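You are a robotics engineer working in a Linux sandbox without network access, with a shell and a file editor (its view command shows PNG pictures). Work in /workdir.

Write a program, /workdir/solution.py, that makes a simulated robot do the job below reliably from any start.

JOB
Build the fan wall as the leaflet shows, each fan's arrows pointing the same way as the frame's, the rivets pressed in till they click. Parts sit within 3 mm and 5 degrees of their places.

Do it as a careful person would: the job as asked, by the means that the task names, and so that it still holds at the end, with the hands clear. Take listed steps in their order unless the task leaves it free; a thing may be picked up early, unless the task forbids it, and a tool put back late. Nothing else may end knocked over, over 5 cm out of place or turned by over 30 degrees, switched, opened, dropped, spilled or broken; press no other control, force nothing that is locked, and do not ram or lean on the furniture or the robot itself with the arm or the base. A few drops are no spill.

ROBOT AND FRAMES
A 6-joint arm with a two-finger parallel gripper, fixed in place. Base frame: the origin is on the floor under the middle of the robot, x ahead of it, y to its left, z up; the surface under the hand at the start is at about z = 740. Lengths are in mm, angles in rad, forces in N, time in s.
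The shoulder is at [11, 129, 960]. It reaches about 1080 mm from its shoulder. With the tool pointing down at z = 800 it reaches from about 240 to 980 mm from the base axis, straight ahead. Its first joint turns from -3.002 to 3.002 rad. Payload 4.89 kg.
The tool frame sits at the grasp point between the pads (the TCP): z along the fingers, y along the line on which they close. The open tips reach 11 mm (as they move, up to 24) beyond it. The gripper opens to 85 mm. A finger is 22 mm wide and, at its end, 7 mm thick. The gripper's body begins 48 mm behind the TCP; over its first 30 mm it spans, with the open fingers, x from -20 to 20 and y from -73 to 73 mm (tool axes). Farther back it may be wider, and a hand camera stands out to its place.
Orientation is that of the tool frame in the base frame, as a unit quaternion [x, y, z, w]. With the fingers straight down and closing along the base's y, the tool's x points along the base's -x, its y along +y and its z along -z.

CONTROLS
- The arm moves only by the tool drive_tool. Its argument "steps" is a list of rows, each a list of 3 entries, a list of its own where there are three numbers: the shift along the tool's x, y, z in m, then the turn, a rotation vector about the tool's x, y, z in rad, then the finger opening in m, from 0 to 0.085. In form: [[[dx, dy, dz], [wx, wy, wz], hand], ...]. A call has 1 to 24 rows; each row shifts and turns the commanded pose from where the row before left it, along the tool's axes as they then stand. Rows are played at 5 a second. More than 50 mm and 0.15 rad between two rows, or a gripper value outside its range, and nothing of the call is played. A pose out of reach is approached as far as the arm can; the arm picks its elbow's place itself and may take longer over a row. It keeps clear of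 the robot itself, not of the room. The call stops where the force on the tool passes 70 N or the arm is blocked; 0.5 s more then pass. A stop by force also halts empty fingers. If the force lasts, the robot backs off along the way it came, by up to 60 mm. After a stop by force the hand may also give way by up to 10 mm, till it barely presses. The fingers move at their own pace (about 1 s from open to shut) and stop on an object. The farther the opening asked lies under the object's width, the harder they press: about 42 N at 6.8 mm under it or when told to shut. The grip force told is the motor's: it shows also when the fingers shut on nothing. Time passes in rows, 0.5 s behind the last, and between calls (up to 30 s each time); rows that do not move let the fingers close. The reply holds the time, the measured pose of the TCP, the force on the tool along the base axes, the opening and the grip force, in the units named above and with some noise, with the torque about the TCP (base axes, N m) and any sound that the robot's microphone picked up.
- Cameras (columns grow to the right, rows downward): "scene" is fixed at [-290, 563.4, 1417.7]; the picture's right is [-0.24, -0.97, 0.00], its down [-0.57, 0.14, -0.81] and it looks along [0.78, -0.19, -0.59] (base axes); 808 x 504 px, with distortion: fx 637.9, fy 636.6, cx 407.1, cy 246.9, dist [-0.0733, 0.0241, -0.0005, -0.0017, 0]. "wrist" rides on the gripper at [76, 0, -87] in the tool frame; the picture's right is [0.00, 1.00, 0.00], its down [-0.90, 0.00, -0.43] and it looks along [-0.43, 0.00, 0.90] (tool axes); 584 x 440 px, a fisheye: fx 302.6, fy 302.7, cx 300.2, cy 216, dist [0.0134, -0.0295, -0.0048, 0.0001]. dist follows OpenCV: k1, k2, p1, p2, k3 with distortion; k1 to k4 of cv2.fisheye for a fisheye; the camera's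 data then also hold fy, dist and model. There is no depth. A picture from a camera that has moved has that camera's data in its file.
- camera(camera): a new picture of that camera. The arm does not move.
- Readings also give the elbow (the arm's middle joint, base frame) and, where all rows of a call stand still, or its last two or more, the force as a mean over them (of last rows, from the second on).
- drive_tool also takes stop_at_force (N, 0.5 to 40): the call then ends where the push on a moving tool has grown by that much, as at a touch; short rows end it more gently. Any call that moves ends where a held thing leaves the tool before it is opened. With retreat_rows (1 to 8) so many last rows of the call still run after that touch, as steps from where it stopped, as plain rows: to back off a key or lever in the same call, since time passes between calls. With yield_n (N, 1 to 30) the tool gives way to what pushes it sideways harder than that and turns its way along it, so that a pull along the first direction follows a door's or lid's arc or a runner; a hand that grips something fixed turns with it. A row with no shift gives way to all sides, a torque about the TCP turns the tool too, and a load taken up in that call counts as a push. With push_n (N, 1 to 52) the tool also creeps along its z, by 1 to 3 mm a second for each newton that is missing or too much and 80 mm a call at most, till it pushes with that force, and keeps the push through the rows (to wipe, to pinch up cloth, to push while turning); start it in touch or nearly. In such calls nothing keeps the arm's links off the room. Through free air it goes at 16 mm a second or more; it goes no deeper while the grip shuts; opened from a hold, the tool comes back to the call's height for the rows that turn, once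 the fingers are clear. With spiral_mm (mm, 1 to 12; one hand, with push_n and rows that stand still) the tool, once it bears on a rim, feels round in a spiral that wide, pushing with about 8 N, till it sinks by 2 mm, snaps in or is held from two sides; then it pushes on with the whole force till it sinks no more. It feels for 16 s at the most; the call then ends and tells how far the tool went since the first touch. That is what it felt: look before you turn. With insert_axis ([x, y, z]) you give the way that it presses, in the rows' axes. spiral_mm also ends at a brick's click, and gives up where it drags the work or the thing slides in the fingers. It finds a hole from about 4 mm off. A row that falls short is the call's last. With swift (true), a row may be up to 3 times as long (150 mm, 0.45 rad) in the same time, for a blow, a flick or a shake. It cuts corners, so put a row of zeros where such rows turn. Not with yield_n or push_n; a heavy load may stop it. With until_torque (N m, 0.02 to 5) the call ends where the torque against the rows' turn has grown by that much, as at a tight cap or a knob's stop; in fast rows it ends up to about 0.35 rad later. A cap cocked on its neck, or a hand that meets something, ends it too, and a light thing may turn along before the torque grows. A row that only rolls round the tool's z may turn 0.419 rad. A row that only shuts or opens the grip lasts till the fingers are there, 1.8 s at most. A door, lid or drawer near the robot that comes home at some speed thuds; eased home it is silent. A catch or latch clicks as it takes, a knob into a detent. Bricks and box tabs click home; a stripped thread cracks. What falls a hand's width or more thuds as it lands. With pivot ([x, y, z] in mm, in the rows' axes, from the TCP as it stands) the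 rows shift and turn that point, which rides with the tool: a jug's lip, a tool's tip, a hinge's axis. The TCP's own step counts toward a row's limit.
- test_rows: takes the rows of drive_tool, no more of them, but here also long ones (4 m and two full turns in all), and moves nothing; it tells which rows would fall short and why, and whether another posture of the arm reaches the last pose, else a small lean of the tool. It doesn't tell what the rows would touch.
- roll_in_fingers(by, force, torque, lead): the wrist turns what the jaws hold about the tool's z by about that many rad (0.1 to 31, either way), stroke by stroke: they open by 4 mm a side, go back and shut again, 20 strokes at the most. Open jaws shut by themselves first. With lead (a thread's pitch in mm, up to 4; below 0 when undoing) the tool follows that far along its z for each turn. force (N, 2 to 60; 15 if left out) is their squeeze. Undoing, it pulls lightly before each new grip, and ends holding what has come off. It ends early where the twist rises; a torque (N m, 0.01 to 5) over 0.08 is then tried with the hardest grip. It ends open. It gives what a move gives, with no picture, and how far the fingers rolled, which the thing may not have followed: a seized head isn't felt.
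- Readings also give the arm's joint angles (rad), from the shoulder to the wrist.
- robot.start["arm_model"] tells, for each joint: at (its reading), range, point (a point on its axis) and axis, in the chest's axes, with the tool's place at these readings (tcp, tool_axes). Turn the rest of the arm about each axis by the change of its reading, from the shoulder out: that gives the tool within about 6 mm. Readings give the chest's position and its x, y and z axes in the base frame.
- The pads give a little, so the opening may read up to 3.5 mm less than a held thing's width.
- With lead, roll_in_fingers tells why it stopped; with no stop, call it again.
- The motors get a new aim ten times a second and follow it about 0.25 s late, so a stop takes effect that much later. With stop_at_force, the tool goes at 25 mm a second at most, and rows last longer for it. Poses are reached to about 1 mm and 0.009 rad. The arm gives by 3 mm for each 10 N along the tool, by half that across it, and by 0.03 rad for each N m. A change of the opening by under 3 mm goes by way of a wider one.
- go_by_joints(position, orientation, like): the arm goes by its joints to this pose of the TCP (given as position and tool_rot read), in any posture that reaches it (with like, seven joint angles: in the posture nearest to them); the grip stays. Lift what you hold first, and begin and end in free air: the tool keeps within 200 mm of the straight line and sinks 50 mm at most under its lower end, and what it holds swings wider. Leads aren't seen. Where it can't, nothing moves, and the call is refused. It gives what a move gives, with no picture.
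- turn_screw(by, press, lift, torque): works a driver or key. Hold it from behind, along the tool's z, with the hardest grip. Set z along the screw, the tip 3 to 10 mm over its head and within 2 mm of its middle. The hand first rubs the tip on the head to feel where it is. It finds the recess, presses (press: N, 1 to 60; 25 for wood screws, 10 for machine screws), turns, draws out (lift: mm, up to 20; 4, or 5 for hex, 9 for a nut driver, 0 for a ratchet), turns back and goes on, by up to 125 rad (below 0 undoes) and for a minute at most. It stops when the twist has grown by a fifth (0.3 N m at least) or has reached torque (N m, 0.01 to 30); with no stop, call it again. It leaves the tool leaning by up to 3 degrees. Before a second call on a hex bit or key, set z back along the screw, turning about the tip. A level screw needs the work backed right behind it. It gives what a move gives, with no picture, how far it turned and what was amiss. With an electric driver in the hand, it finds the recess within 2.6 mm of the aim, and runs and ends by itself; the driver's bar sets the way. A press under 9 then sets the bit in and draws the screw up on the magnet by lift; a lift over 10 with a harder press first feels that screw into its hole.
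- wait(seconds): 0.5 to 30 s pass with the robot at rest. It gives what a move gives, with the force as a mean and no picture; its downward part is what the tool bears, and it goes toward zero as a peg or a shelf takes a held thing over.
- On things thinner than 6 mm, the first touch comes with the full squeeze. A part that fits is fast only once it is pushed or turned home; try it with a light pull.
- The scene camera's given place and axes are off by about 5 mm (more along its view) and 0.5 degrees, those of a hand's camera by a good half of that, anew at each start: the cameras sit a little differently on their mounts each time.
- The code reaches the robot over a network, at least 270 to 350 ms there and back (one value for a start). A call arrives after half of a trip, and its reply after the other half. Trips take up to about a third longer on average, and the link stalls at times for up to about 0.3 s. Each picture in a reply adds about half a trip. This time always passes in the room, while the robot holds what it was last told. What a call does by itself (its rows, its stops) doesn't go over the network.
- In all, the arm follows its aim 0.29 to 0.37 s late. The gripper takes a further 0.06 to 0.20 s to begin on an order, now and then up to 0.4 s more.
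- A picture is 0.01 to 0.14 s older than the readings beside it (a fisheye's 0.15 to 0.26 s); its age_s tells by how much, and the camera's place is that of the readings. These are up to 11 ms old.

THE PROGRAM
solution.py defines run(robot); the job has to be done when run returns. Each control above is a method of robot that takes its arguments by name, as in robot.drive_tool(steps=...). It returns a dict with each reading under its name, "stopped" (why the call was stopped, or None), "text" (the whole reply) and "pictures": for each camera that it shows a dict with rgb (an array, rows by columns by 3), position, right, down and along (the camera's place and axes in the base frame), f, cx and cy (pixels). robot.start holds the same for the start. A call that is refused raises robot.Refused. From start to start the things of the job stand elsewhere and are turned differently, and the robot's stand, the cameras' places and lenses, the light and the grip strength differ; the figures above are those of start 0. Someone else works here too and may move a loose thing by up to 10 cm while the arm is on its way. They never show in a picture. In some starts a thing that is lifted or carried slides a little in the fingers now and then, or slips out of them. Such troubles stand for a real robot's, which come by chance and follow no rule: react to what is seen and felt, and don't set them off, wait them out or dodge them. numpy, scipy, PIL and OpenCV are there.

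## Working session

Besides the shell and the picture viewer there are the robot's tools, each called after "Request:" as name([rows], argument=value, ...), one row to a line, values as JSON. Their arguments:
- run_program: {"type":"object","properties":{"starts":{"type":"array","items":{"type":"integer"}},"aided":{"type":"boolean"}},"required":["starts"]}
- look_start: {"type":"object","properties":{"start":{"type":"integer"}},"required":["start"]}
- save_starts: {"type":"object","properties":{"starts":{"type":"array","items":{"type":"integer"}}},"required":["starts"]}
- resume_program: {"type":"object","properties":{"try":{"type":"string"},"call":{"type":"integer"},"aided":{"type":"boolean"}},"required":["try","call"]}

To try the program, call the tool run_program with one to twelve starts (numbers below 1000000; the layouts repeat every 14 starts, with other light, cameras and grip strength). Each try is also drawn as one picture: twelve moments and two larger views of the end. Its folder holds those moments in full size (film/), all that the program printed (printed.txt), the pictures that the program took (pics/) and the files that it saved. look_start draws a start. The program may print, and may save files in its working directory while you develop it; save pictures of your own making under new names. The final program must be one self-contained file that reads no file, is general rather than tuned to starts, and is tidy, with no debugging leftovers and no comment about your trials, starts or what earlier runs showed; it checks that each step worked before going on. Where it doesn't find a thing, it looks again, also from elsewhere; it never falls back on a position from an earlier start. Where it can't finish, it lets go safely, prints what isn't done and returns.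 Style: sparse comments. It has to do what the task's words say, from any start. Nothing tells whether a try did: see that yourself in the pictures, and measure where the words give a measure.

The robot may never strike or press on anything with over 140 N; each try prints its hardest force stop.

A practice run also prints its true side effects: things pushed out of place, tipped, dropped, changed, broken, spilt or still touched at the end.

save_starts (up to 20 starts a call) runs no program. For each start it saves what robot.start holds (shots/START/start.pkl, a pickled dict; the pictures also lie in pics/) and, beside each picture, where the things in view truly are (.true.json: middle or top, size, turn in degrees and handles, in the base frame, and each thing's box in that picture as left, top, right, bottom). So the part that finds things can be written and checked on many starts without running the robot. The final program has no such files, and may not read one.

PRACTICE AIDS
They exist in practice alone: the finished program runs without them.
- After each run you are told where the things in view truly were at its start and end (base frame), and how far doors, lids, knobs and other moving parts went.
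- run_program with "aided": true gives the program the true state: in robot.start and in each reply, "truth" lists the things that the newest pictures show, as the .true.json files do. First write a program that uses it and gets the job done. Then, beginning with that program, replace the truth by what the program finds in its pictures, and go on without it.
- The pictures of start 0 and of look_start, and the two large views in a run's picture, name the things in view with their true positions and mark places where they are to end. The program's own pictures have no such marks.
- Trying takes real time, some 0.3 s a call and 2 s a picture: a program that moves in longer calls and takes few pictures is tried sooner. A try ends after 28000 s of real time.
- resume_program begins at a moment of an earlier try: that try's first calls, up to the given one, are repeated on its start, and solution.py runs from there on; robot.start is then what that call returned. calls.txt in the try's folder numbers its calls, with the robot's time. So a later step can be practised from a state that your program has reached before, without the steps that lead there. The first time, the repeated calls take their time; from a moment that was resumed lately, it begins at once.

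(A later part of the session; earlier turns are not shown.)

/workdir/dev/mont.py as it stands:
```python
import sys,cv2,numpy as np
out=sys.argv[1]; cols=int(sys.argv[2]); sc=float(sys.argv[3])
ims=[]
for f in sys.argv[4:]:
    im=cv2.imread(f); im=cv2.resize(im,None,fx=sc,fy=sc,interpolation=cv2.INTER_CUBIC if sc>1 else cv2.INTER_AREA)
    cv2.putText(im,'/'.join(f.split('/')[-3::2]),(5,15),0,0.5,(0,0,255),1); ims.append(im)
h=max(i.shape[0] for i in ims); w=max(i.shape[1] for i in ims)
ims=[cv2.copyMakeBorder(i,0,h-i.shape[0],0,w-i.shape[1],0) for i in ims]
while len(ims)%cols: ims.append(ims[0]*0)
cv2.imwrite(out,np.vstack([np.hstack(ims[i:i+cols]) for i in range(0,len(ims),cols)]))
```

View /workdir/v/a.png

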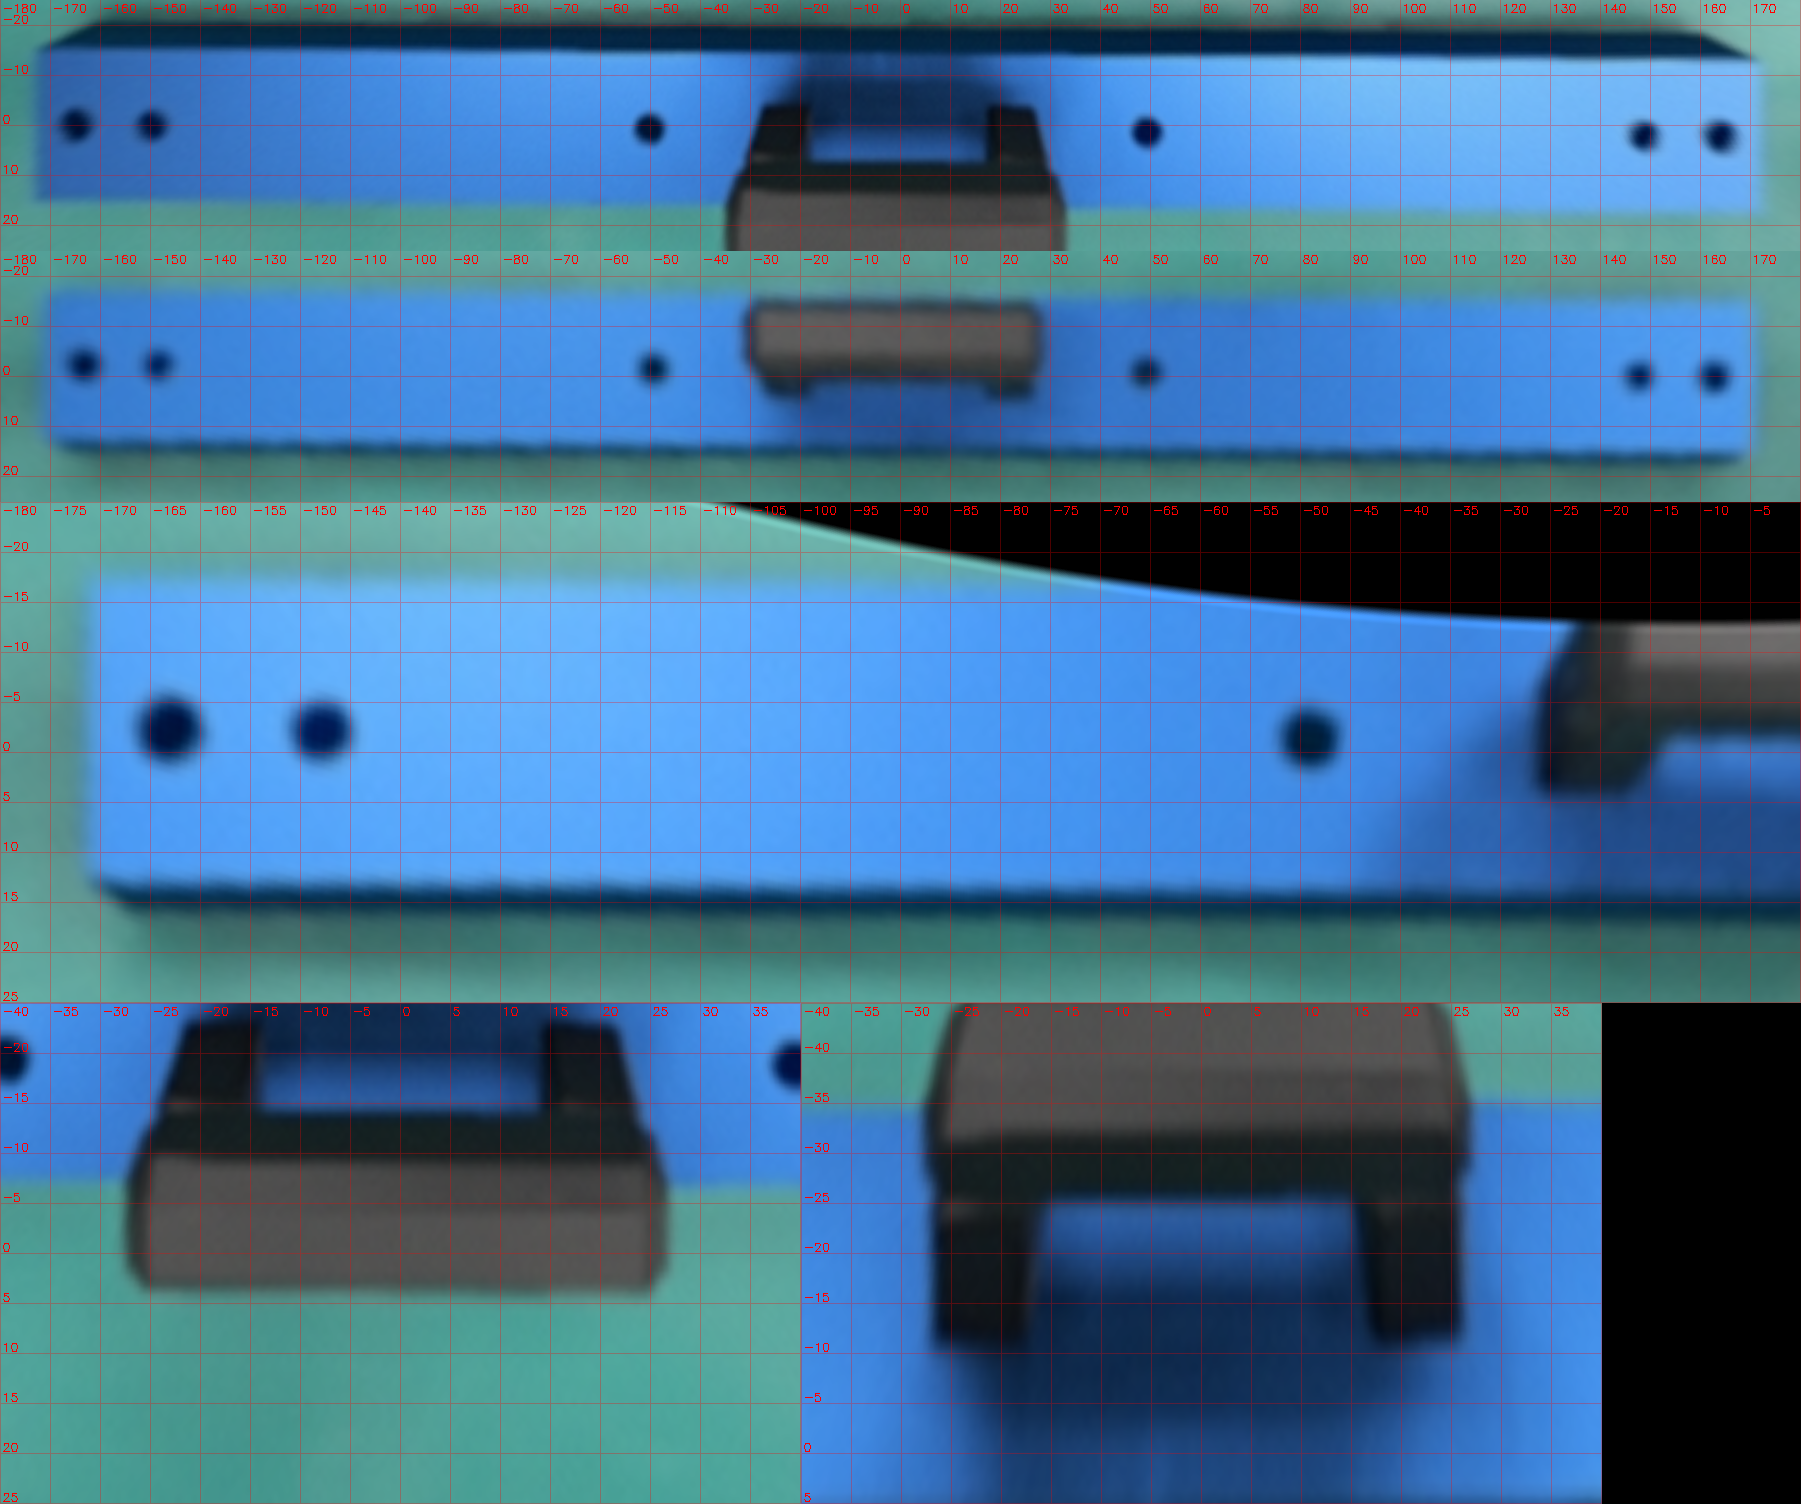

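View /workdir/v/b.png

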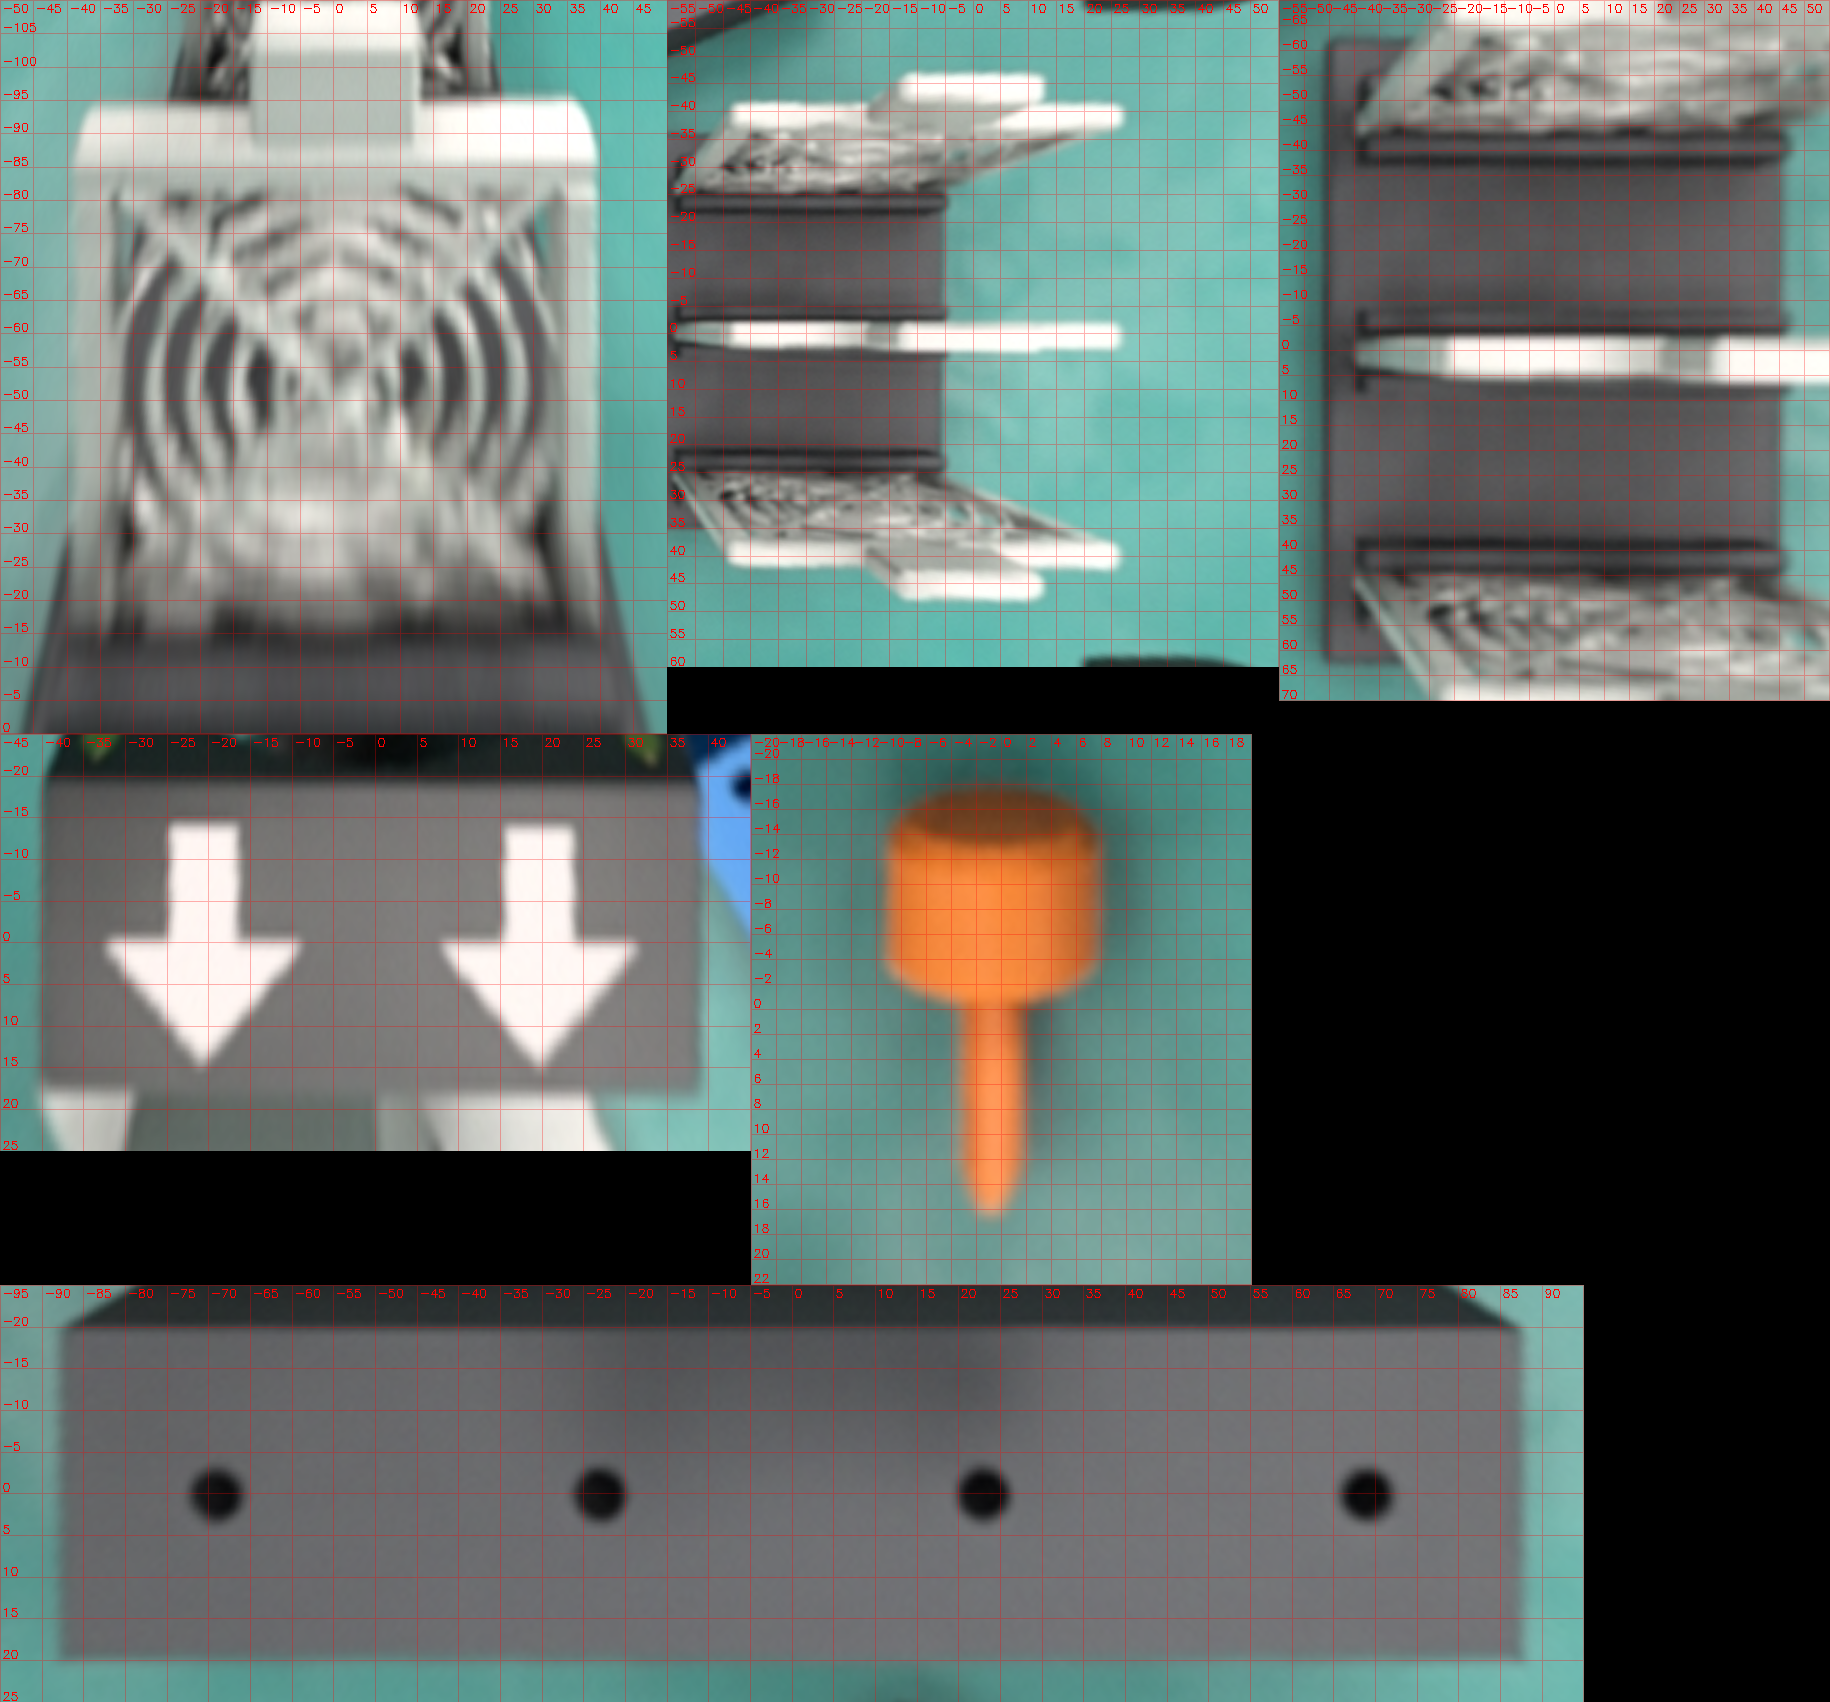

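```bash
cd /workdir; cat > dev/arm0.py <<'EOF'
import numpy as np, cv2
from scipy.spatial.transform import Rotation as Rot
UP = np.array([0, 0, 1.0])
D = np.radians
def rot(v): return Rot.from_rotvec(v).as_matrix()
def rotvec(R): return Rot.from_matrix(R).as_rotvec()
def down(yaw, lean=0.0):
    c, s = np.cos(yaw), np.sin(yaw)
    return np.array([[-c, -s, 0], [-s, c, 0], [0, 0, -1.0]]) @ rot([0, lean, 0])
def tip(w): return 10.5 + np.sqrt(57.14**2 - (w / 2 - 4.925)**2) - 43.045
def wrap(a): return (a + np.pi) % (2 * np.pi) - np.pi
def ik(p, R):
    z = R[:, 2]; W = p - 242.1 * z - [60, 0, 960]
    q1 = np.arctan2(W[1], W[0]) - np.arcsin(134 / np.hypot(*W[:2]))
    u = np.array([np.cos(q1), np.sin(q1), 0]); w = np.cross(UP, u)
    e = np.cross(z, w); e /= np.linalg.norm(e)
    J = W - 100 * e; r, h = J @ u, J[2]; d = np.hypot(r, h)
    if d > 816: return None
    q3 = np.arccos((d * d - 425**2 - 392**2) / (2 * 425 * 392))
    q2 = np.arctan2(r, h) - np.arctan2(392 * np.sin(q3), 425 + 392 * np.cos(q3))
    return np.array([q1, q2, q3, q2 + q3 + np.arctan2(e[2], e @ u), np.arccos(-z @ w), np.arctan2(np.cross(-e, R[:, 0]) @ z, -e @ R[:, 0])])
def split(p, R):
    ax = np.cross(-UP, R[:, 2]); n = np.linalg.norm(ax)
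    lean = ax / n * np.arctan2(n, -R[2, 2]) if n > 1e-9 else ax
    x = rot(-lean) @ R[:, 0]; yaw = np.arctan2(-x[1], -x[0]); q = ik(p, R)
    g = q[0] - q[5]
    return lean, g + wrap(yaw - g)
class Arm:
    def __init__(s, robot):
        s.r = robot; s.take(robot.start); s.hand = s.width
    def take(s, rep):
        s.rep = rep; s.p = np.array(rep['position'], float); s.R = Rot.from_quat(rep['tool_rot']).as_matrix()
        s.F = np.array(rep['ft_force']); s.width = rep['width']; return rep
    def play(s, path, still=0, tag='', **kw):
        rows = []; p0, R0 = s.p, s.R
        for p, R in path:
            rows.append([(R0.T @ (p - p0) / 1000).tolist(), rotvec(R0.T @ R).tolist(), min(s.hand, 85) / 1000]); p0, R0 = p, R
        rows += [[[0, 0, 0], [0, 0, 0], min(s.hand, 85) / 1000]] * still
        for i in range(0, len(rows), 24):
            rep = s.take(s.r.drive_tool(steps=rows[i:i + 24], **kw))
            if rep['stopped']: break
        extra = [l for l in rep['text'].split('\n') if l.split(':')[0] not in ('time_s','position','tool_rot','ft_force','torque','width','grip_force','joint angles','elbow','chest position','chest axes','joints allow a turn about the tool\'s z of')]
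        print('%6.1f %-8s' % (rep['time_s'], tag), s.p, 'err', np.round(s.p - p0, 1), np.round(rotvec(s.R @ R0.T) * 1000), 'F', s.F, rep['torque'], 'w', s.width, rep['grip_force'], extra or '')
        return rep
    def line(s, p0, R0, p, R, step=45, turn=0.14):
        (l0, y0), (l1, y1) = split(p0, R0), split(p, R)
        n = max(1, int(np.ceil(max(np.linalg.norm(p - p0) / step, (np.linalg.norm(l1 - l0) + abs(y1 - y0)) / turn))))
        return [(p0 + (p - p0) * t, rot(l0 + (l1 - l0) * t) @ down(y0 + (y1 - y0) * t)) for t in np.arange(1, n + 1) / n]
    def go(s, p, R=None, hand=None, step=45, **kw):
        if hand is not None: s.hand = hand
        return s.play(s.line(s.p, s.R, np.array(p, float), s.R if R is None else R, step), **kw)
    def over(s, p, R, z, hand=None):
        if hand is not None: s.hand = hand
        p = np.array(p, float); a = np.r_[s.p[:2], max(z, s.p[2])]; b = np.r_[p[:2], max(z, p[2])]
        return s.play(s.line(s.p, s.R, a, s.R) + s.line(a, s.R, b, R) + s.line(b, R, p, R), tag='over')
    def trim(s, p, R, tol=0.4, n=6):
        for i in range(n):
            if np.abs(s.p - p)[:2].max() < tol and abs(s.p[2] - p[2]) < 0.8 and np.linalg.norm(rotvec(s.R @ R.T)) < 0.005: break
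            s.go(p, R, tag='trim')
    def grip(s, w):
        s.hand = w; return s.play([], still=1, tag='grip')
    def snap(s, cam='wrist'):
        return s.r.camera(camera=cam)['pictures'][cam]
EOF
cat dev/arm0.py > solution.py; cat >> solution.py <<'EOF'

def run(robot):
    a = Arm(robot)
    fy = D(-41.69); ex = np.array([np.cos(fy), np.sin(fy), 0]); ey = np.cross(UP, ex); o = np.array([498.33, 481.47, 0])
    a.over([300, 520, 800], down(D(45)), 950, hand=17)
    for w in (17, 38, 0):
        a.grip(w)
        a.go([300, 520, 740 + tip(w) + 5]); a.go([300, 520, 740 + tip(w) - 5], step=1, stop_at_force=3, tag='touch'); print(tip(w))
        a.go([300, 520, 790])
    a.snap('scene')
    for (x, y, yaw), bay in zip(((258, 613, -109), (470, 725, 57), (531, 622, -30)), (-98, 0, 98)):
        best = None
        for f in (0, 180):
            R0 = down(D(yaw + f)); R1 = down(fy + D(f))
            p0 = np.array([x, y, 820 - 22 + tip(38)]); p1 = o + bay * ex + 12 * ey + UP * (824 - 22 + tip(38))
            c = max(abs(ik(p0, R0)[5]), abs(ik(p1, R1)[5]))
            if best is None or c < best[0]: best = c, R0, R1
        _, R0, R1 = best
        a.over(p0 + 40 * UP, R0, 940, hand=60); a.snap()
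        a.trim(p0 + 40 * UP, R0); a.go(p0, R0, stop_at_force=8); a.trim(p0, R0)
        a.grip(0); off = a.R.T @ (np.array([x, y, 0]) - a.p * [1, 1, 0]); print('off', off); a.snap()
        p1 = p1 - R1 @ [off[0], 0, 0]
        a.go(p0 + 30 * UP); a.snap()
        a.over(p1 + 100 * UP, R1, 950); a.snap(); a.snap('scene')
        a.go(p1 + 84 * UP, R1); a.trim(p1 + 84 * UP, R1)
        r = a.go(p1 + 70 * UP, R1, step=2, stop_at_force=6, tag='enter')
        if r['stopped']:
            a.snap()
            a.play([], still=4, push_n=10, spiral_mm=3, tag='spiral')
        a.go(a.p * [1, 1, 0] + (p1[2] - 2) * UP, R1, step=5, stop_at_force=15, tag='seat')
        a.grip(55); a.go(a.p + 60 * UP); a.snap()
EOF
```

```text
(no output)
```

Request:
run_program(starts=[0], aided=true)

```text
start 0: the program ran to its end; ended at 157 s after 111 calls; force stops 0; side effects: none; picture: runs/006_start0/film.png
truly, at the start (base frame, mm): fan frame middle [498.0, 481.0, 787.0], turned -42.0 degrees; bay fan middle [258.0, 613.0, 780.0], turned -109.0 degrees; finger guard middle [750.0, 186.0, 794.0], turned -21.0 degrees; bay fan middle [470.0, 725.0, 780.0], turned 57.0 degrees; finger guard middle [766.0, 228.0, 794.0], turned -21.0 degrees; bay fan middle [531.0, 622.0, 780.0], turned -30.0 degrees; finger guard middle [782.0, 270.0, 794.0], turned -21.0 degrees; top rail middle [389.0, 399.0, 758.0], turned -50.0 degrees; push rivet middle [549.0, 247.0, 748.0], turned -109.0 degrees; push rivet middle [569.0, 174.0, 748.0], turned -168.0 degrees; push rivet middle [717.0, 411.0, 748.0], turned 71.0 degrees; push rivet middle [893.0, 369.0, 748.0], turned 105.0 degrees; rivet holder middle [661.0, 166.0, 753.0], turned -45.0 degrees; guard rack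 middle [766.0, 228.0, 749.0], turned -21.0 degrees
truly, at the end (base frame, mm): fan frame middle [498.0, 481.0, 787.0], turned -42.0 degrees; bay fan middle [433.0, 556.0, 784.0], turned -41.0 degrees; finger guard middle [750.0, 186.0, 794.0], turned -21.0 degrees; bay fan middle [506.0, 491.0, 784.0], turned -42.0 degrees; finger guard middle [766.0, 228.0, 794.0], turned -21.0 degrees; bay fan middle [579.0, 425.0, 784.0], turned -42.0 degrees; finger guard middle [782.0, 270.0, 794.0], turned -21.0 degrees; top rail middle [389.0, 399.0, 758.0], turned -50.0 degrees; push rivet middle [549.0, 247.0, 748.0], turned -109.0 degrees; push rivet middle [569.0, 174.0, 748.0], turned -168.0 degrees; push rivet middle [717.0, 411.0, 748.0], turned 71.0 degrees; leaflet middle [769.0, 640.0, 873.0], turned -41.0 degrees; rivet holder middle [661.0, 166.0, 753.0], turned -45.0 degrees; guard rack middle [766.0, 228.0, 749.0], turned -21.0 degrees
5] err [ 0.7 -0.3  0.7] [5. 3. 4.] F [-0.2 -0.4  0.3] [-0.01, -0.01, 0.01] w 60.7 0.0 
 125.6 trim     [530.7 622.  820.4] err [-0.3  0.  -0.4] [5. 3. 4.] F [-0.2  1.2 -0.1] [0.0, -0.02, 0.01] w 60.7 0.1 
 126.7 trim     [530.8 621.8 820.5] err [-0.2 -0.2 -0.3] [-5. -5. -5.] F [ 0.8  0.2 -0.1] [-0.03, 0.0, 0.0] w 60.7 0.1 
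 127.8 trim     [530.9 621.8 820.6] err [-0.1 -0.2 -0.2] [-3.  3.  4.] F [0.2 0.2 0.2] [-0.01, 0.0, 0.03] w 60.7 0.0 
 128.9 trim     [531.2 622.9 820.5] err [ 0.2  0.9 -0.3] [ 5. -5. -5.] F [-0.1  0.8 -1. ] [-0.02, -0.01, -0.03] w 60.7 0.2 
 130.1 trim     [532.1 621.4 820.4] err [ 1.1 -0.6 -0.4] [-3.  5.  4.] F [1.1 0.2 0.1] [0.01, 0.0, 0.03] w 60.7 0.0 
 132.4 grip     [532.1 621.5 820.5] err [0.  0.1 0.1] [0. 0. 0.] F [-0.1  0.2  0.2] [-0.05, -0.01, -0.02] w 38.1 39.8 ['mean force: [0.0, 0.14, 0.04]']
off [ 1.20303048 -0.1127028   0.00396632]
 134.2          [530.9 622.4 852.1] err [-0.1  0.4  1.3] [-0. -0. -0.] F [-0.1 -0.9 -1.7] [0.02, 0.02, 0.01] w 38.1 40.1 
 137.5 over     [579.1 423.8 924.7] err [-1.3 -0.7 -0.1] [3. 1. 2.] F [ 0.9 -1.  -1.6] [-0.06, 0.01, 0.04] w 38.1 40.3 
 139.8          [580.3 424.8 908.3] err [-0.1  0.3 -0.5] [ 0. -4. -4.] F [ 0.1 -0.7 -2.3] [0.04, -0.01, 0.01] w 38.1 40.3 
 140.9 trim     [581.1 424.3 908.9] err [ 0.7 -0.2  0.1] [-3. -3.  4.] F [-0.2 -0.5 -1.6] [0.04, -0.02, 0.02] w 38.1 39.8 
 142.0 trim     [580.2 424.7 909.2] err [-0.2  0.2  0.4] [ 0.  6. -4.] F [-1.  -1.  -1.2] [0.0, -0.03, 0.01] w 38.1 40.2 
 143.1 trim     [580.  423.6 908.4] err [-0.4 -0.9 -0.4] [-1. -4.  4.] F [-0.4 -0.5 -1.7] [-0.01, 0.02, 0.02] w 38.1 40.9 
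 144.2 trim     [580.3 425.1 909.2] err [-0.1  0.6  0.4] [ 0.  6. -4.] F [-0.3 -0.1 -2.1] [0.0, -0.02, 0.04] w 38.1 40.8 
 145.4 trim     [581.2 423.6 908. ] err [ 0.8 -0.9 -0.8] [-3. -3.  4.] F [-0.3  0.  -1.5] [-0.01, 0.02, 0.02] w 38.1 41.1 
 146.5 trim     [580.4 425.  908.5] err [ 0.   0.5 -0.3] [ 7. -5.  4.] F [ 0.2 -0.1 -1.4] [0.0, -0.04, -0.06] w 38.1 40.5 
 148.9 enter    [580.2 424.2 894.5] err [-0.2 -0.3 -0.3] [-1.  3. -3.] F [ 0.   0.7 -2. ] [-0.06, -0.02, 0.01] w 38.1 40.3 
 152.8 seat     [580.  423.9 824.6] err [-0.2 -0.3  1.8] [ 1.  2. -3.] F [4.1 1.6 3. ] [-0.04, 0.11, 0.06] w 38.1 39.9 
 154.7 grip     [580.1 424.  824.8] err [0.1 0.1 0.2] [-2.  1.  0.] F [ 0.3 -0.9  0.2] [0.03, -0.01, -0.02] w 55.3 0.1 ['mean force: [-0.1, 0.05, -0.39]']
 156.2          [578.3 423.8 883.3] err [-1.8 -0.2 -1.5] [ 0. -0. -0.] F [ 0.2  0.6 -0.6] [0.0, -0.01, -0.03] w 55.3 0.0
```

```bash
cd /workdir; cat runs/006_start0/printed.txt | cut -c1-330 | head -60
```

```text
   4.0 over     [298.7 519.  801.1] err [-1.3 -1.   1.1] [ 1. -2. -4.] F [ 0.  -0.1  0.1] [-0.03, 0.02, 0.02] w 17.4 0.0 
   5.2 grip     [299.  519.1 801. ] err [ 0.3  0.1 -0.1] [ 3. -1.  0.] F [ 0.3 -0.4 -0.3] [0.0, 0.03, -0.02] w 17.4 0.1 ['mean force: [-0.2, 0.18, 0.1]']
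   6.3          [300.2 518.9 773.8] err [ 0.2 -1.1  4.3] [-3.  1. -0.] F [-2.5 -3.2 14.8] [-0.11, 0.13, -0.03] w 17.4 0.0 
   7.8 touch    [300.3 519.  773.9] err [ 0.3 -1.  14.4] [-0. -0.  0.] F [0.4 0.3 1.9] [0.0, 0.03, 0.02] w 17.4 0.2 ["stopped in row 3: the force on the tool changed by as much as was asked; the commanded pose now lies on the row's line, as far along as the tool got"]
24.48305428032768
   8.9          [300.3 520.8 789.4] err [ 0.3  0.8 -0.6] [ 3. -1.  0.] F [ 0.   0.  -0.1] [-0.02, 0.03, 0.01] w 17.4 0.1 
  10.5 grip     [300.2 520.6 789.6] err [-0.1 -0.2  0.2] [0. 0. 0.] F [-0.4  0.3  0. ] [-0.02, 0.02, -0.02] w 38.6 0.0 ['mean force: [-0.15, -0.03, -0.09]']
  12.6          [299.9 520.4 772.2] err [-0.1  0.4  4.4] [ 0.  0. -0.] F [-1.7 -2.2 12.8] [-0.05, 0.13, -0.01] w 38.6 1.3 
  14.0 touch    [299.9 520.5 772.6] err [-0.1  0.5 14.8] [-3.  1. -0.] F [-0.6 -0.4  1.7] [-0.02, -0.02, 0.0] w 37.9 0.0 ["stopped in row 3: the force on the tool changed by as much as was asked; the commanded pose now lies on the row's line, as far along as the tool got"]
22.83436416211366
  15.1          [300.5 519.7 789.1] err [ 0.5 -0.3 -0.9] [ 1. -2.  0.] F [0.5 0.4 0.7] [0.0, 0.03, 0.0] w 37.9 0.1 
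  16.8 grip     [300.  520.  789.4] err [-0.5  0.3  0.3] [0. 0. 0.] F [-0.9  0.7  0.5] [0.01, -0.02, -0.02] w 0.2 34.1 ['mean force: [-0.05, -0.33, -0.03]']
  17.9          [299.9 520.2 773.7] err [-0.1  0.2  4.3] [-1.  2. -0.] F [-2.2 -3.9 11.5] [-0.09, 0.11, 0.01] w 0.2 31.8 
  19.5 touch    [300.  520.2 773.8] err [ 0.   0.2 14.4] [ 1. -2.  0.] F [0.5 0.  1.5] [0.0, 0.03, 0.0] w 0.2 33.7 ["stopped in row 3: the force on the tool changed by as much as was asked; the commanded pose now lies on the row's line, as far along as the tool got"]
24.382356999952137
  20.6          [300.7 519.6 789.1] err [ 0.7 -0.4 -0.9] [-0. -0. -0.] F [-0.4  0.4  0.1] [-0.02, -0.04, -0.03] w 0.2 33.9 
  24.2 over     [257.2 612.4 862.5] err [-0.8 -0.6  1.7] [3. 7. 1.] F [ 1.1 -0.6 -0.6] [0.0, 0.02, 0.01] w 60.1 0.0 
  25.9 trim     [258.5 613.1 860.9] err [0.5 0.1 0.1] [-0. -3.  1.] F [0.4 0.  1.1] [0.02, 0.02, -0.01] w 60.1 0.0 
  27.0 trim     [257.2 613.2 859.8] err [-0.8  0.2 -1. ] [-2. -1.  1.] F [-0.5 -0.2 -0.7] [-0.02, -0.03, -0.02] w 60.1 0.1 
  28.1 trim     [258.8 614.1 860.8] err [ 0.8  1.1 -0. ] [-2. -1.  1.] F [ 0.2  0.7 -0.6] [-0.04, 0.02, -0.01] w 60.1 0.1 
  29.3 trim     [258.4 613.2 860.9] err [0.4 0.2 0.1] [-2. -1.  1.] F [ 0.  -0.1  0.1] [-0.01, 0.01, 0.0] w 60.1 0.1 
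  31.8          [258.4 612.7 822. ] err [ 0.4 -0.3  1.2] [3. 7. 1.] F [ 0.3 -0.1 -0.4] [0.0, -0.01, 0.03] w 60.1 0.1 
  33.0 trim     [257.4 613.1 820.3] err [-0.6  0.1 -0.5] [-0. -3.  1.] F [ 0.  -0.7  0.3] [0.05, 0.0, 0.0] w 60.1 0.1 
  34.1 trim     [257.2 612.  820.1] err [-0.8 -1.  -0.7] [-0. -3.  1.] F [0.6 1.2 0.1] [-0.01, -0.03, -0.01] w 60.1 0.1 
  35.2 trim     [258.6 613.2 820.5] err [ 0.6  0.2 -0.3] [-0. -3.  1.] F [0.6 0.3 0. ] [0.01, 0.02, 0.0] w 60.1 0.0 
  36.4 trim     [257.6 613.2 820.6] err [-0.4  0.2 -0.2] [3. 7. 1.] F [0.8 0.8 0.4] [0.02, -0.02, -0.02] w 60.1 0.1 
  37.5 trim     [258.7 613.2 821.7] err [0.7 0.2 0.9] [-2. -1.  2.] F [0.6 0.3 0.1] [-0.01, 0.01, 0.0] w 60.1 0.0 
  38.6 trim     [257.4 612.5 820.5] err [-0.6 -0.5 -0.3] [ 1. -2. -7.] F [-0.6 -0.5 -0.6] [0.01, -0.01, 0.01] w 60.1 0.1 
  40.3 grip     [257.4 612.5 820.7] err [0.  0.  0.2] [0. 0. 0.] F [-0.3  0.3 -0.2] [0.01, -0.02, 0.05] w 38.1 42.4 ['mean force: [-0.11, 0.01, 0.08]']
off [-0.67075017 -0.40011471  0.00155729]
  42.0          [258.5 612.9 850.5] err [ 0.5 -0.1 -0.3] [-2. -1. -0.] F [-0.1 -0.5 -1.5] [-0.03, 0.01, 0.02] w 38.1 41.6 
  46.1 over     [434.4 554.8 923.3] err [ 0.8 -0.4 -1.5] [3. 1. 4.] F [-0.4  0.1 -2.7] [0.01, 0.03, 0.02] w 38.1 41.8 
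  48.3          [433.5 556.4 909.3] err [-0.1  1.2  0.5] [3. 1. 4.] F [ 0.5 -0.1 -1.5] [-0.03, 0.0, 0.02] w 38.1 41.4 
  49.5 trim     [433.4 554.7 908.8] err [-0.2 -0.5 -0. ] [-7.  3. -7.] F [-0.2 -0.2 -2. ] [0.0, -0.01, 0.02] w 38.1 41.9 
  50.6 trim     [433.3 554.8 909.7] err [-0.3 -0.4  0.9] [ 2. -1.  4.] F [ 0.4  0.2 -2.3] [-0.01, -0.02, 0.0] w 38.1 42.2 
  51.7 trim     [433.6 555.8 908.9] err [-0.   0.6  0.1] [1. 2. 4.] F [-0.9  0.4 -2.4] [-0.04, 0.0, -0.01] w 38.1 41.5 
  52.8 trim     [433.7 555.9 908.4] err [ 0.1  0.7 -0.4] [ 2. -1. -7.] F [ 0.5  0.  -2. ] [0.04, 0.02, 0.01] w 38.1 41.7 
  54.0 trim     [433.3 555.  909. ] err [-0.3 -0.2  0.2] [-1. -8.  4.] F [ 0.5 -1.  -2.5] [0.01, -0.01, 0.01] w 38.1 42.0 
  55.1 trim     [433.2 554.9 908.2] err [-0.4 -0.3 -0.6] [ 1.  2. -7.] F [-0.6  0.3 -1.6] [-0.05, 0.01, 0.0] w 38.1 41.9 
  57.5 enter    [434.3 555.  895.5] err [ 0.7 -0.2  0.7] [1. 2. 4.] F [-1.1  0.5 -2.3] [-0.01, -0.01, 0.01] w 38.1 41.9 
  61.4 seat     [434.  555.  824.8] err [-0.3  0.   2. ] [3. 1. 4.] F [ 0.3 -1.2  2. ] [-0.02, -0.01, 0.02] w 38.1 42.0 
  63.8 grip     [434.  555.  824.8] err [0. 0. 0.] [0. 0. 0.] F [0.  0.3 0.6] [0.02, -0.02, -0.03] w 55.3 0.0 ['mean force: [-0.12, 0.13, 0.05]']
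  65.1          [433.9 555.6 882.3] err [-0.1  0.6 -2.5] [-9. -1.  0.] F [0.2 0.7 0.7] [-0.01, -0.01, -0.02] w 55.3 0.1 
  69.6 over     [470.3 725.2 863.9] err [0.3 0.2 3.1] [ 0.  0. -3.] F [-0.3  0.7  0.1] [-0.01, -0.01, 0.04] w 60.7 0.0 
  71.4 trim     [470.1 723.8 860.6] err [ 0.1 -1.2 -0.2] [ 0.  0. -3.] F [ 0.5  0.5 -0.9] [-0.01, 0.0, 0.0] w 60.7 0.1 
  72.5 trim     [470.4 725.  859.6] err [ 0.4  0.  -1.2] [0. 0. 6.] F [ 0.5 -0.3 -0.7] [0.02, 0.0, -0.01] w 60.7 0.1 
  73.7 trim     [470.2 725.  861. ] err [0.2 0.  0.2] [ 0.  0. -3.] F [0.6 0.6 0.4] [0.01, 0.01, 0.0] w 60.7 0.1 
  76.2          [471.7 725.6 822. ] err [1.7 0.6 1.2] [ 2.  1. -3.] F [-0.2 -0.2  0.1] [-0.01, -0.02, 0.01] w 60.7 0.1 
  77.3 trim     [469.4 724.9 820.5] err [-0.6 -0.1 -0.3] [0. 0. 4.] F [ 0.2  0.3 -0.1] [0.0, 0.01, -0.02] w 60.7 0.1 
  78.5 trim     [469.4 724.9 820.6] err [-0.6 -0.1 -0.2] [2. 1. 4.] F [ 0.  -0.4  0.1] [0.03, 0.01, 0.0] w 60.7 0.0 
  79.7 trim     [470.3 724.3 820.4] err [ 0.3 -0.7 -0.4] [ 2.  1. -3.] F [-0.3  0.7 -0.4] [-0.01, -0.02, 0.0] w 60.7 0.0 
  80.8 trim     [470.7 725.5 820.4] err [ 0.7  0.5 -0.4] [ 0.  0. -3.] F [-0.8  0.1 -0.4] [0.01, 0.04, 0.02] w 60.7 0.0 
  81.9 trim     [469.5 725.8 820.6] err [-0.5  0.8 -0.2] [ 0.  0. -3.] F [-0.2 -0.5 -0.4] [0.02, -0.04, 0.0] w 60.7 0.1 
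  83.0 trim     [469.4 724.9 821.6] err [-0.6 -0.1  0.8] [-1. -7.  7.] F [1.  0.5 0. ] [-0.02, -0.03, -0.03] w 60.7 0.0 
  84.8 grip     [469.4 724.8 821.6] err [ 0.  -0.1  0. ] [0. 0. 0.] F [ 0.   0.4 -0.1] [0.01, -0.01, -0.01] w 38.3 40.4 ['mean force: [-0.02, -0.16, 0.21]']
off [-0.49184607 -0.39758009  0.00418552]
  86.5          [470.4 724.7 849.4] err [ 0.4 -0.3 -1.4] [ 0. -0. -0.] F [-1.5 -0.6 -1.7] [0.0, 0.0, -0.01] w 38.3 40.7 
  91.4 over     [505.5 491.8 926.7] err [-0.4  1.   1.9] [-2.  7.  2.] F [-0.3 -0.3 -1.5] [0.03, -0.04, 0.01] w 38.3 40.0 
  93.5          [505.2 490.8 909.2] err [-0.7  0.   0.4] [-5. -2. -4.] F [-0.7  0.3 -2.1] [-0.01, 0.01, 0.0] w 38.3 40.9 
  94.6 trim     [506.  490.9 908.2] err [ 0.1  0.1 -0.6] [ 3. -3.  4.] F [ 0.8 -0.7 -2.3] [0.01, 0.02, 0.01] w 38.3 40.4 
```

```bash
cd /workdir; cat runs/006_start0/printed.txt | cut -c1-250 | sed -n 61,72p; ls runs/006_start0/pics/*.png; P=(runs/006_start0/pics/*wrist.png); python3 dev/mont.py v/a.png 3 1.1 ${P[@]:1:5} ${P[@]:14:1}; S=(runs/006_start0/pics/*scene.png); python3 dev/mont.py v/b.png 2 1.2 ${S[@]:1:4}
```

```text
  95.8 trim     [505.9 489.8 908.8] err [-0. -1. -0.] [ 6.  4. -4.] F [ 0.5 -0.5 -2.3] [-0.01, -0.02, 0.01] w 38.3 40.6 
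  96.9 trim     [506.2 490.9 908.1] err [ 0.3  0.1 -0.7] [-5. -2.  4.] F [ 0.2  0.8 -1.7] [-0.04, 0.02, 0.01] w 38.3 40.7 
  98.0 trim     [506.2 491.  908.6] err [ 0.3  0.2 -0.2] [-5. -2.  4.] F [ 0.8 -0.8 -2.2] [-0.01, 0.03, 0.02] w 38.3 40.3 
  99.2 trim     [505.7 490.  909.2] err [-0.2 -0.8  0.4] [ 6.  4. -4.] F [-1.2 -0.9 -1.8] [-0.03, -0.01, 0.01] w 38.3 40.9 
 100.3 trim     [506.  491.1 909.3] err [0.1 0.3 0.5] [-7. -2.  4.] F [ 0.5  0.2 -1.8] [-0.01, 0.01, 0.0] w 38.3 40.7 
 102.9 enter    [505.8 490.6 894.7] err [-0.1 -0.2 -0.1] [ 2. -1. -4.] F [-2.6 -2.6 -0.9] [-0.11, 0.11, 0.1] w 38.3 40.6 
 106.8 seat     [505.8 491.2 825.7] err [0.  0.6 2.9] [-4.  1.  0.] F [-0.9 -2.7  5.2] [-0.38, 0.12, 0.13] w 38.3 40.0 
 109.2 grip     [505.8 491.3 825.7] err [0.  0.1 0. ] [0. 0. 2.] F [-0.2 -0.3 -0.7] [-0.02, 0.0, 0.01] w 55.4 0.2 ['mean force: [-0.02, -0.18, 0.06]']
 110.5          [507.1 491.5 882.1] err [ 1.3  0.2 -3.6] [10. -2. -0.] F [0.1 0.3 0.4] [0.04, -0.02, 0.01] w 55.4 0.0 
 113.4 over     [528.2 621.5 861.9] err [-2.8 -0.5  1.1] [-3.  3. -5.] F [-0.5  1.3 -0.2] [-0.02, -0.02, 0.02] w 60.7 0.1 
 115.0 trim     [531.4 620.1 859.3] err [ 0.4 -1.9 -1.5] [5. 3. 4.] F [-0.2  1.  -1.4] [0.06, -0.01, -0.02] w 60.7 0.1 
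 116.2 trim     [531.6 622.6 860.7] err [ 0.6  0.6 -0.1] [-5. -5.  4.] F [0.1 0.2 0.8] [-0.02, 0.02, 0.01] w 60.7 0.0 
runs/006_start0/pics/000_scene.png
runs/006_start0/pics/000_wrist.png
runs/006_start0/pics/017_scene.png
runs/006_start0/pics/019_wrist.png
runs/006_start0/pics/035_wrist.png
runs/006_start0/pics/037_wrist.png
runs/006_start0/pics/040_wrist.png
runs/006_start0/pics/041_scene.png
runs/006_start0/pics/055_wrist.png
runs/006_start0/pics/058_wrist.png
runs/006_start0/pics/072_wrist.png
runs/006_start0/pics/074_wrist.png
runs/006_start0/pics/077_wrist.png
runs/006_start0/pics/078_scene.png
runs/006_start0/pics/092_wrist.png
runs/006_start0/pics/095_wrist.png
runs/006_start0/pics/112_wrist.png
runs/006_start0/pics/115_wrist.png
runs/006_start0/pics/117_wrist.png
runs/006_start0/pics/118_scene.png
runs/006_start0/pics/132_wrist.png
```

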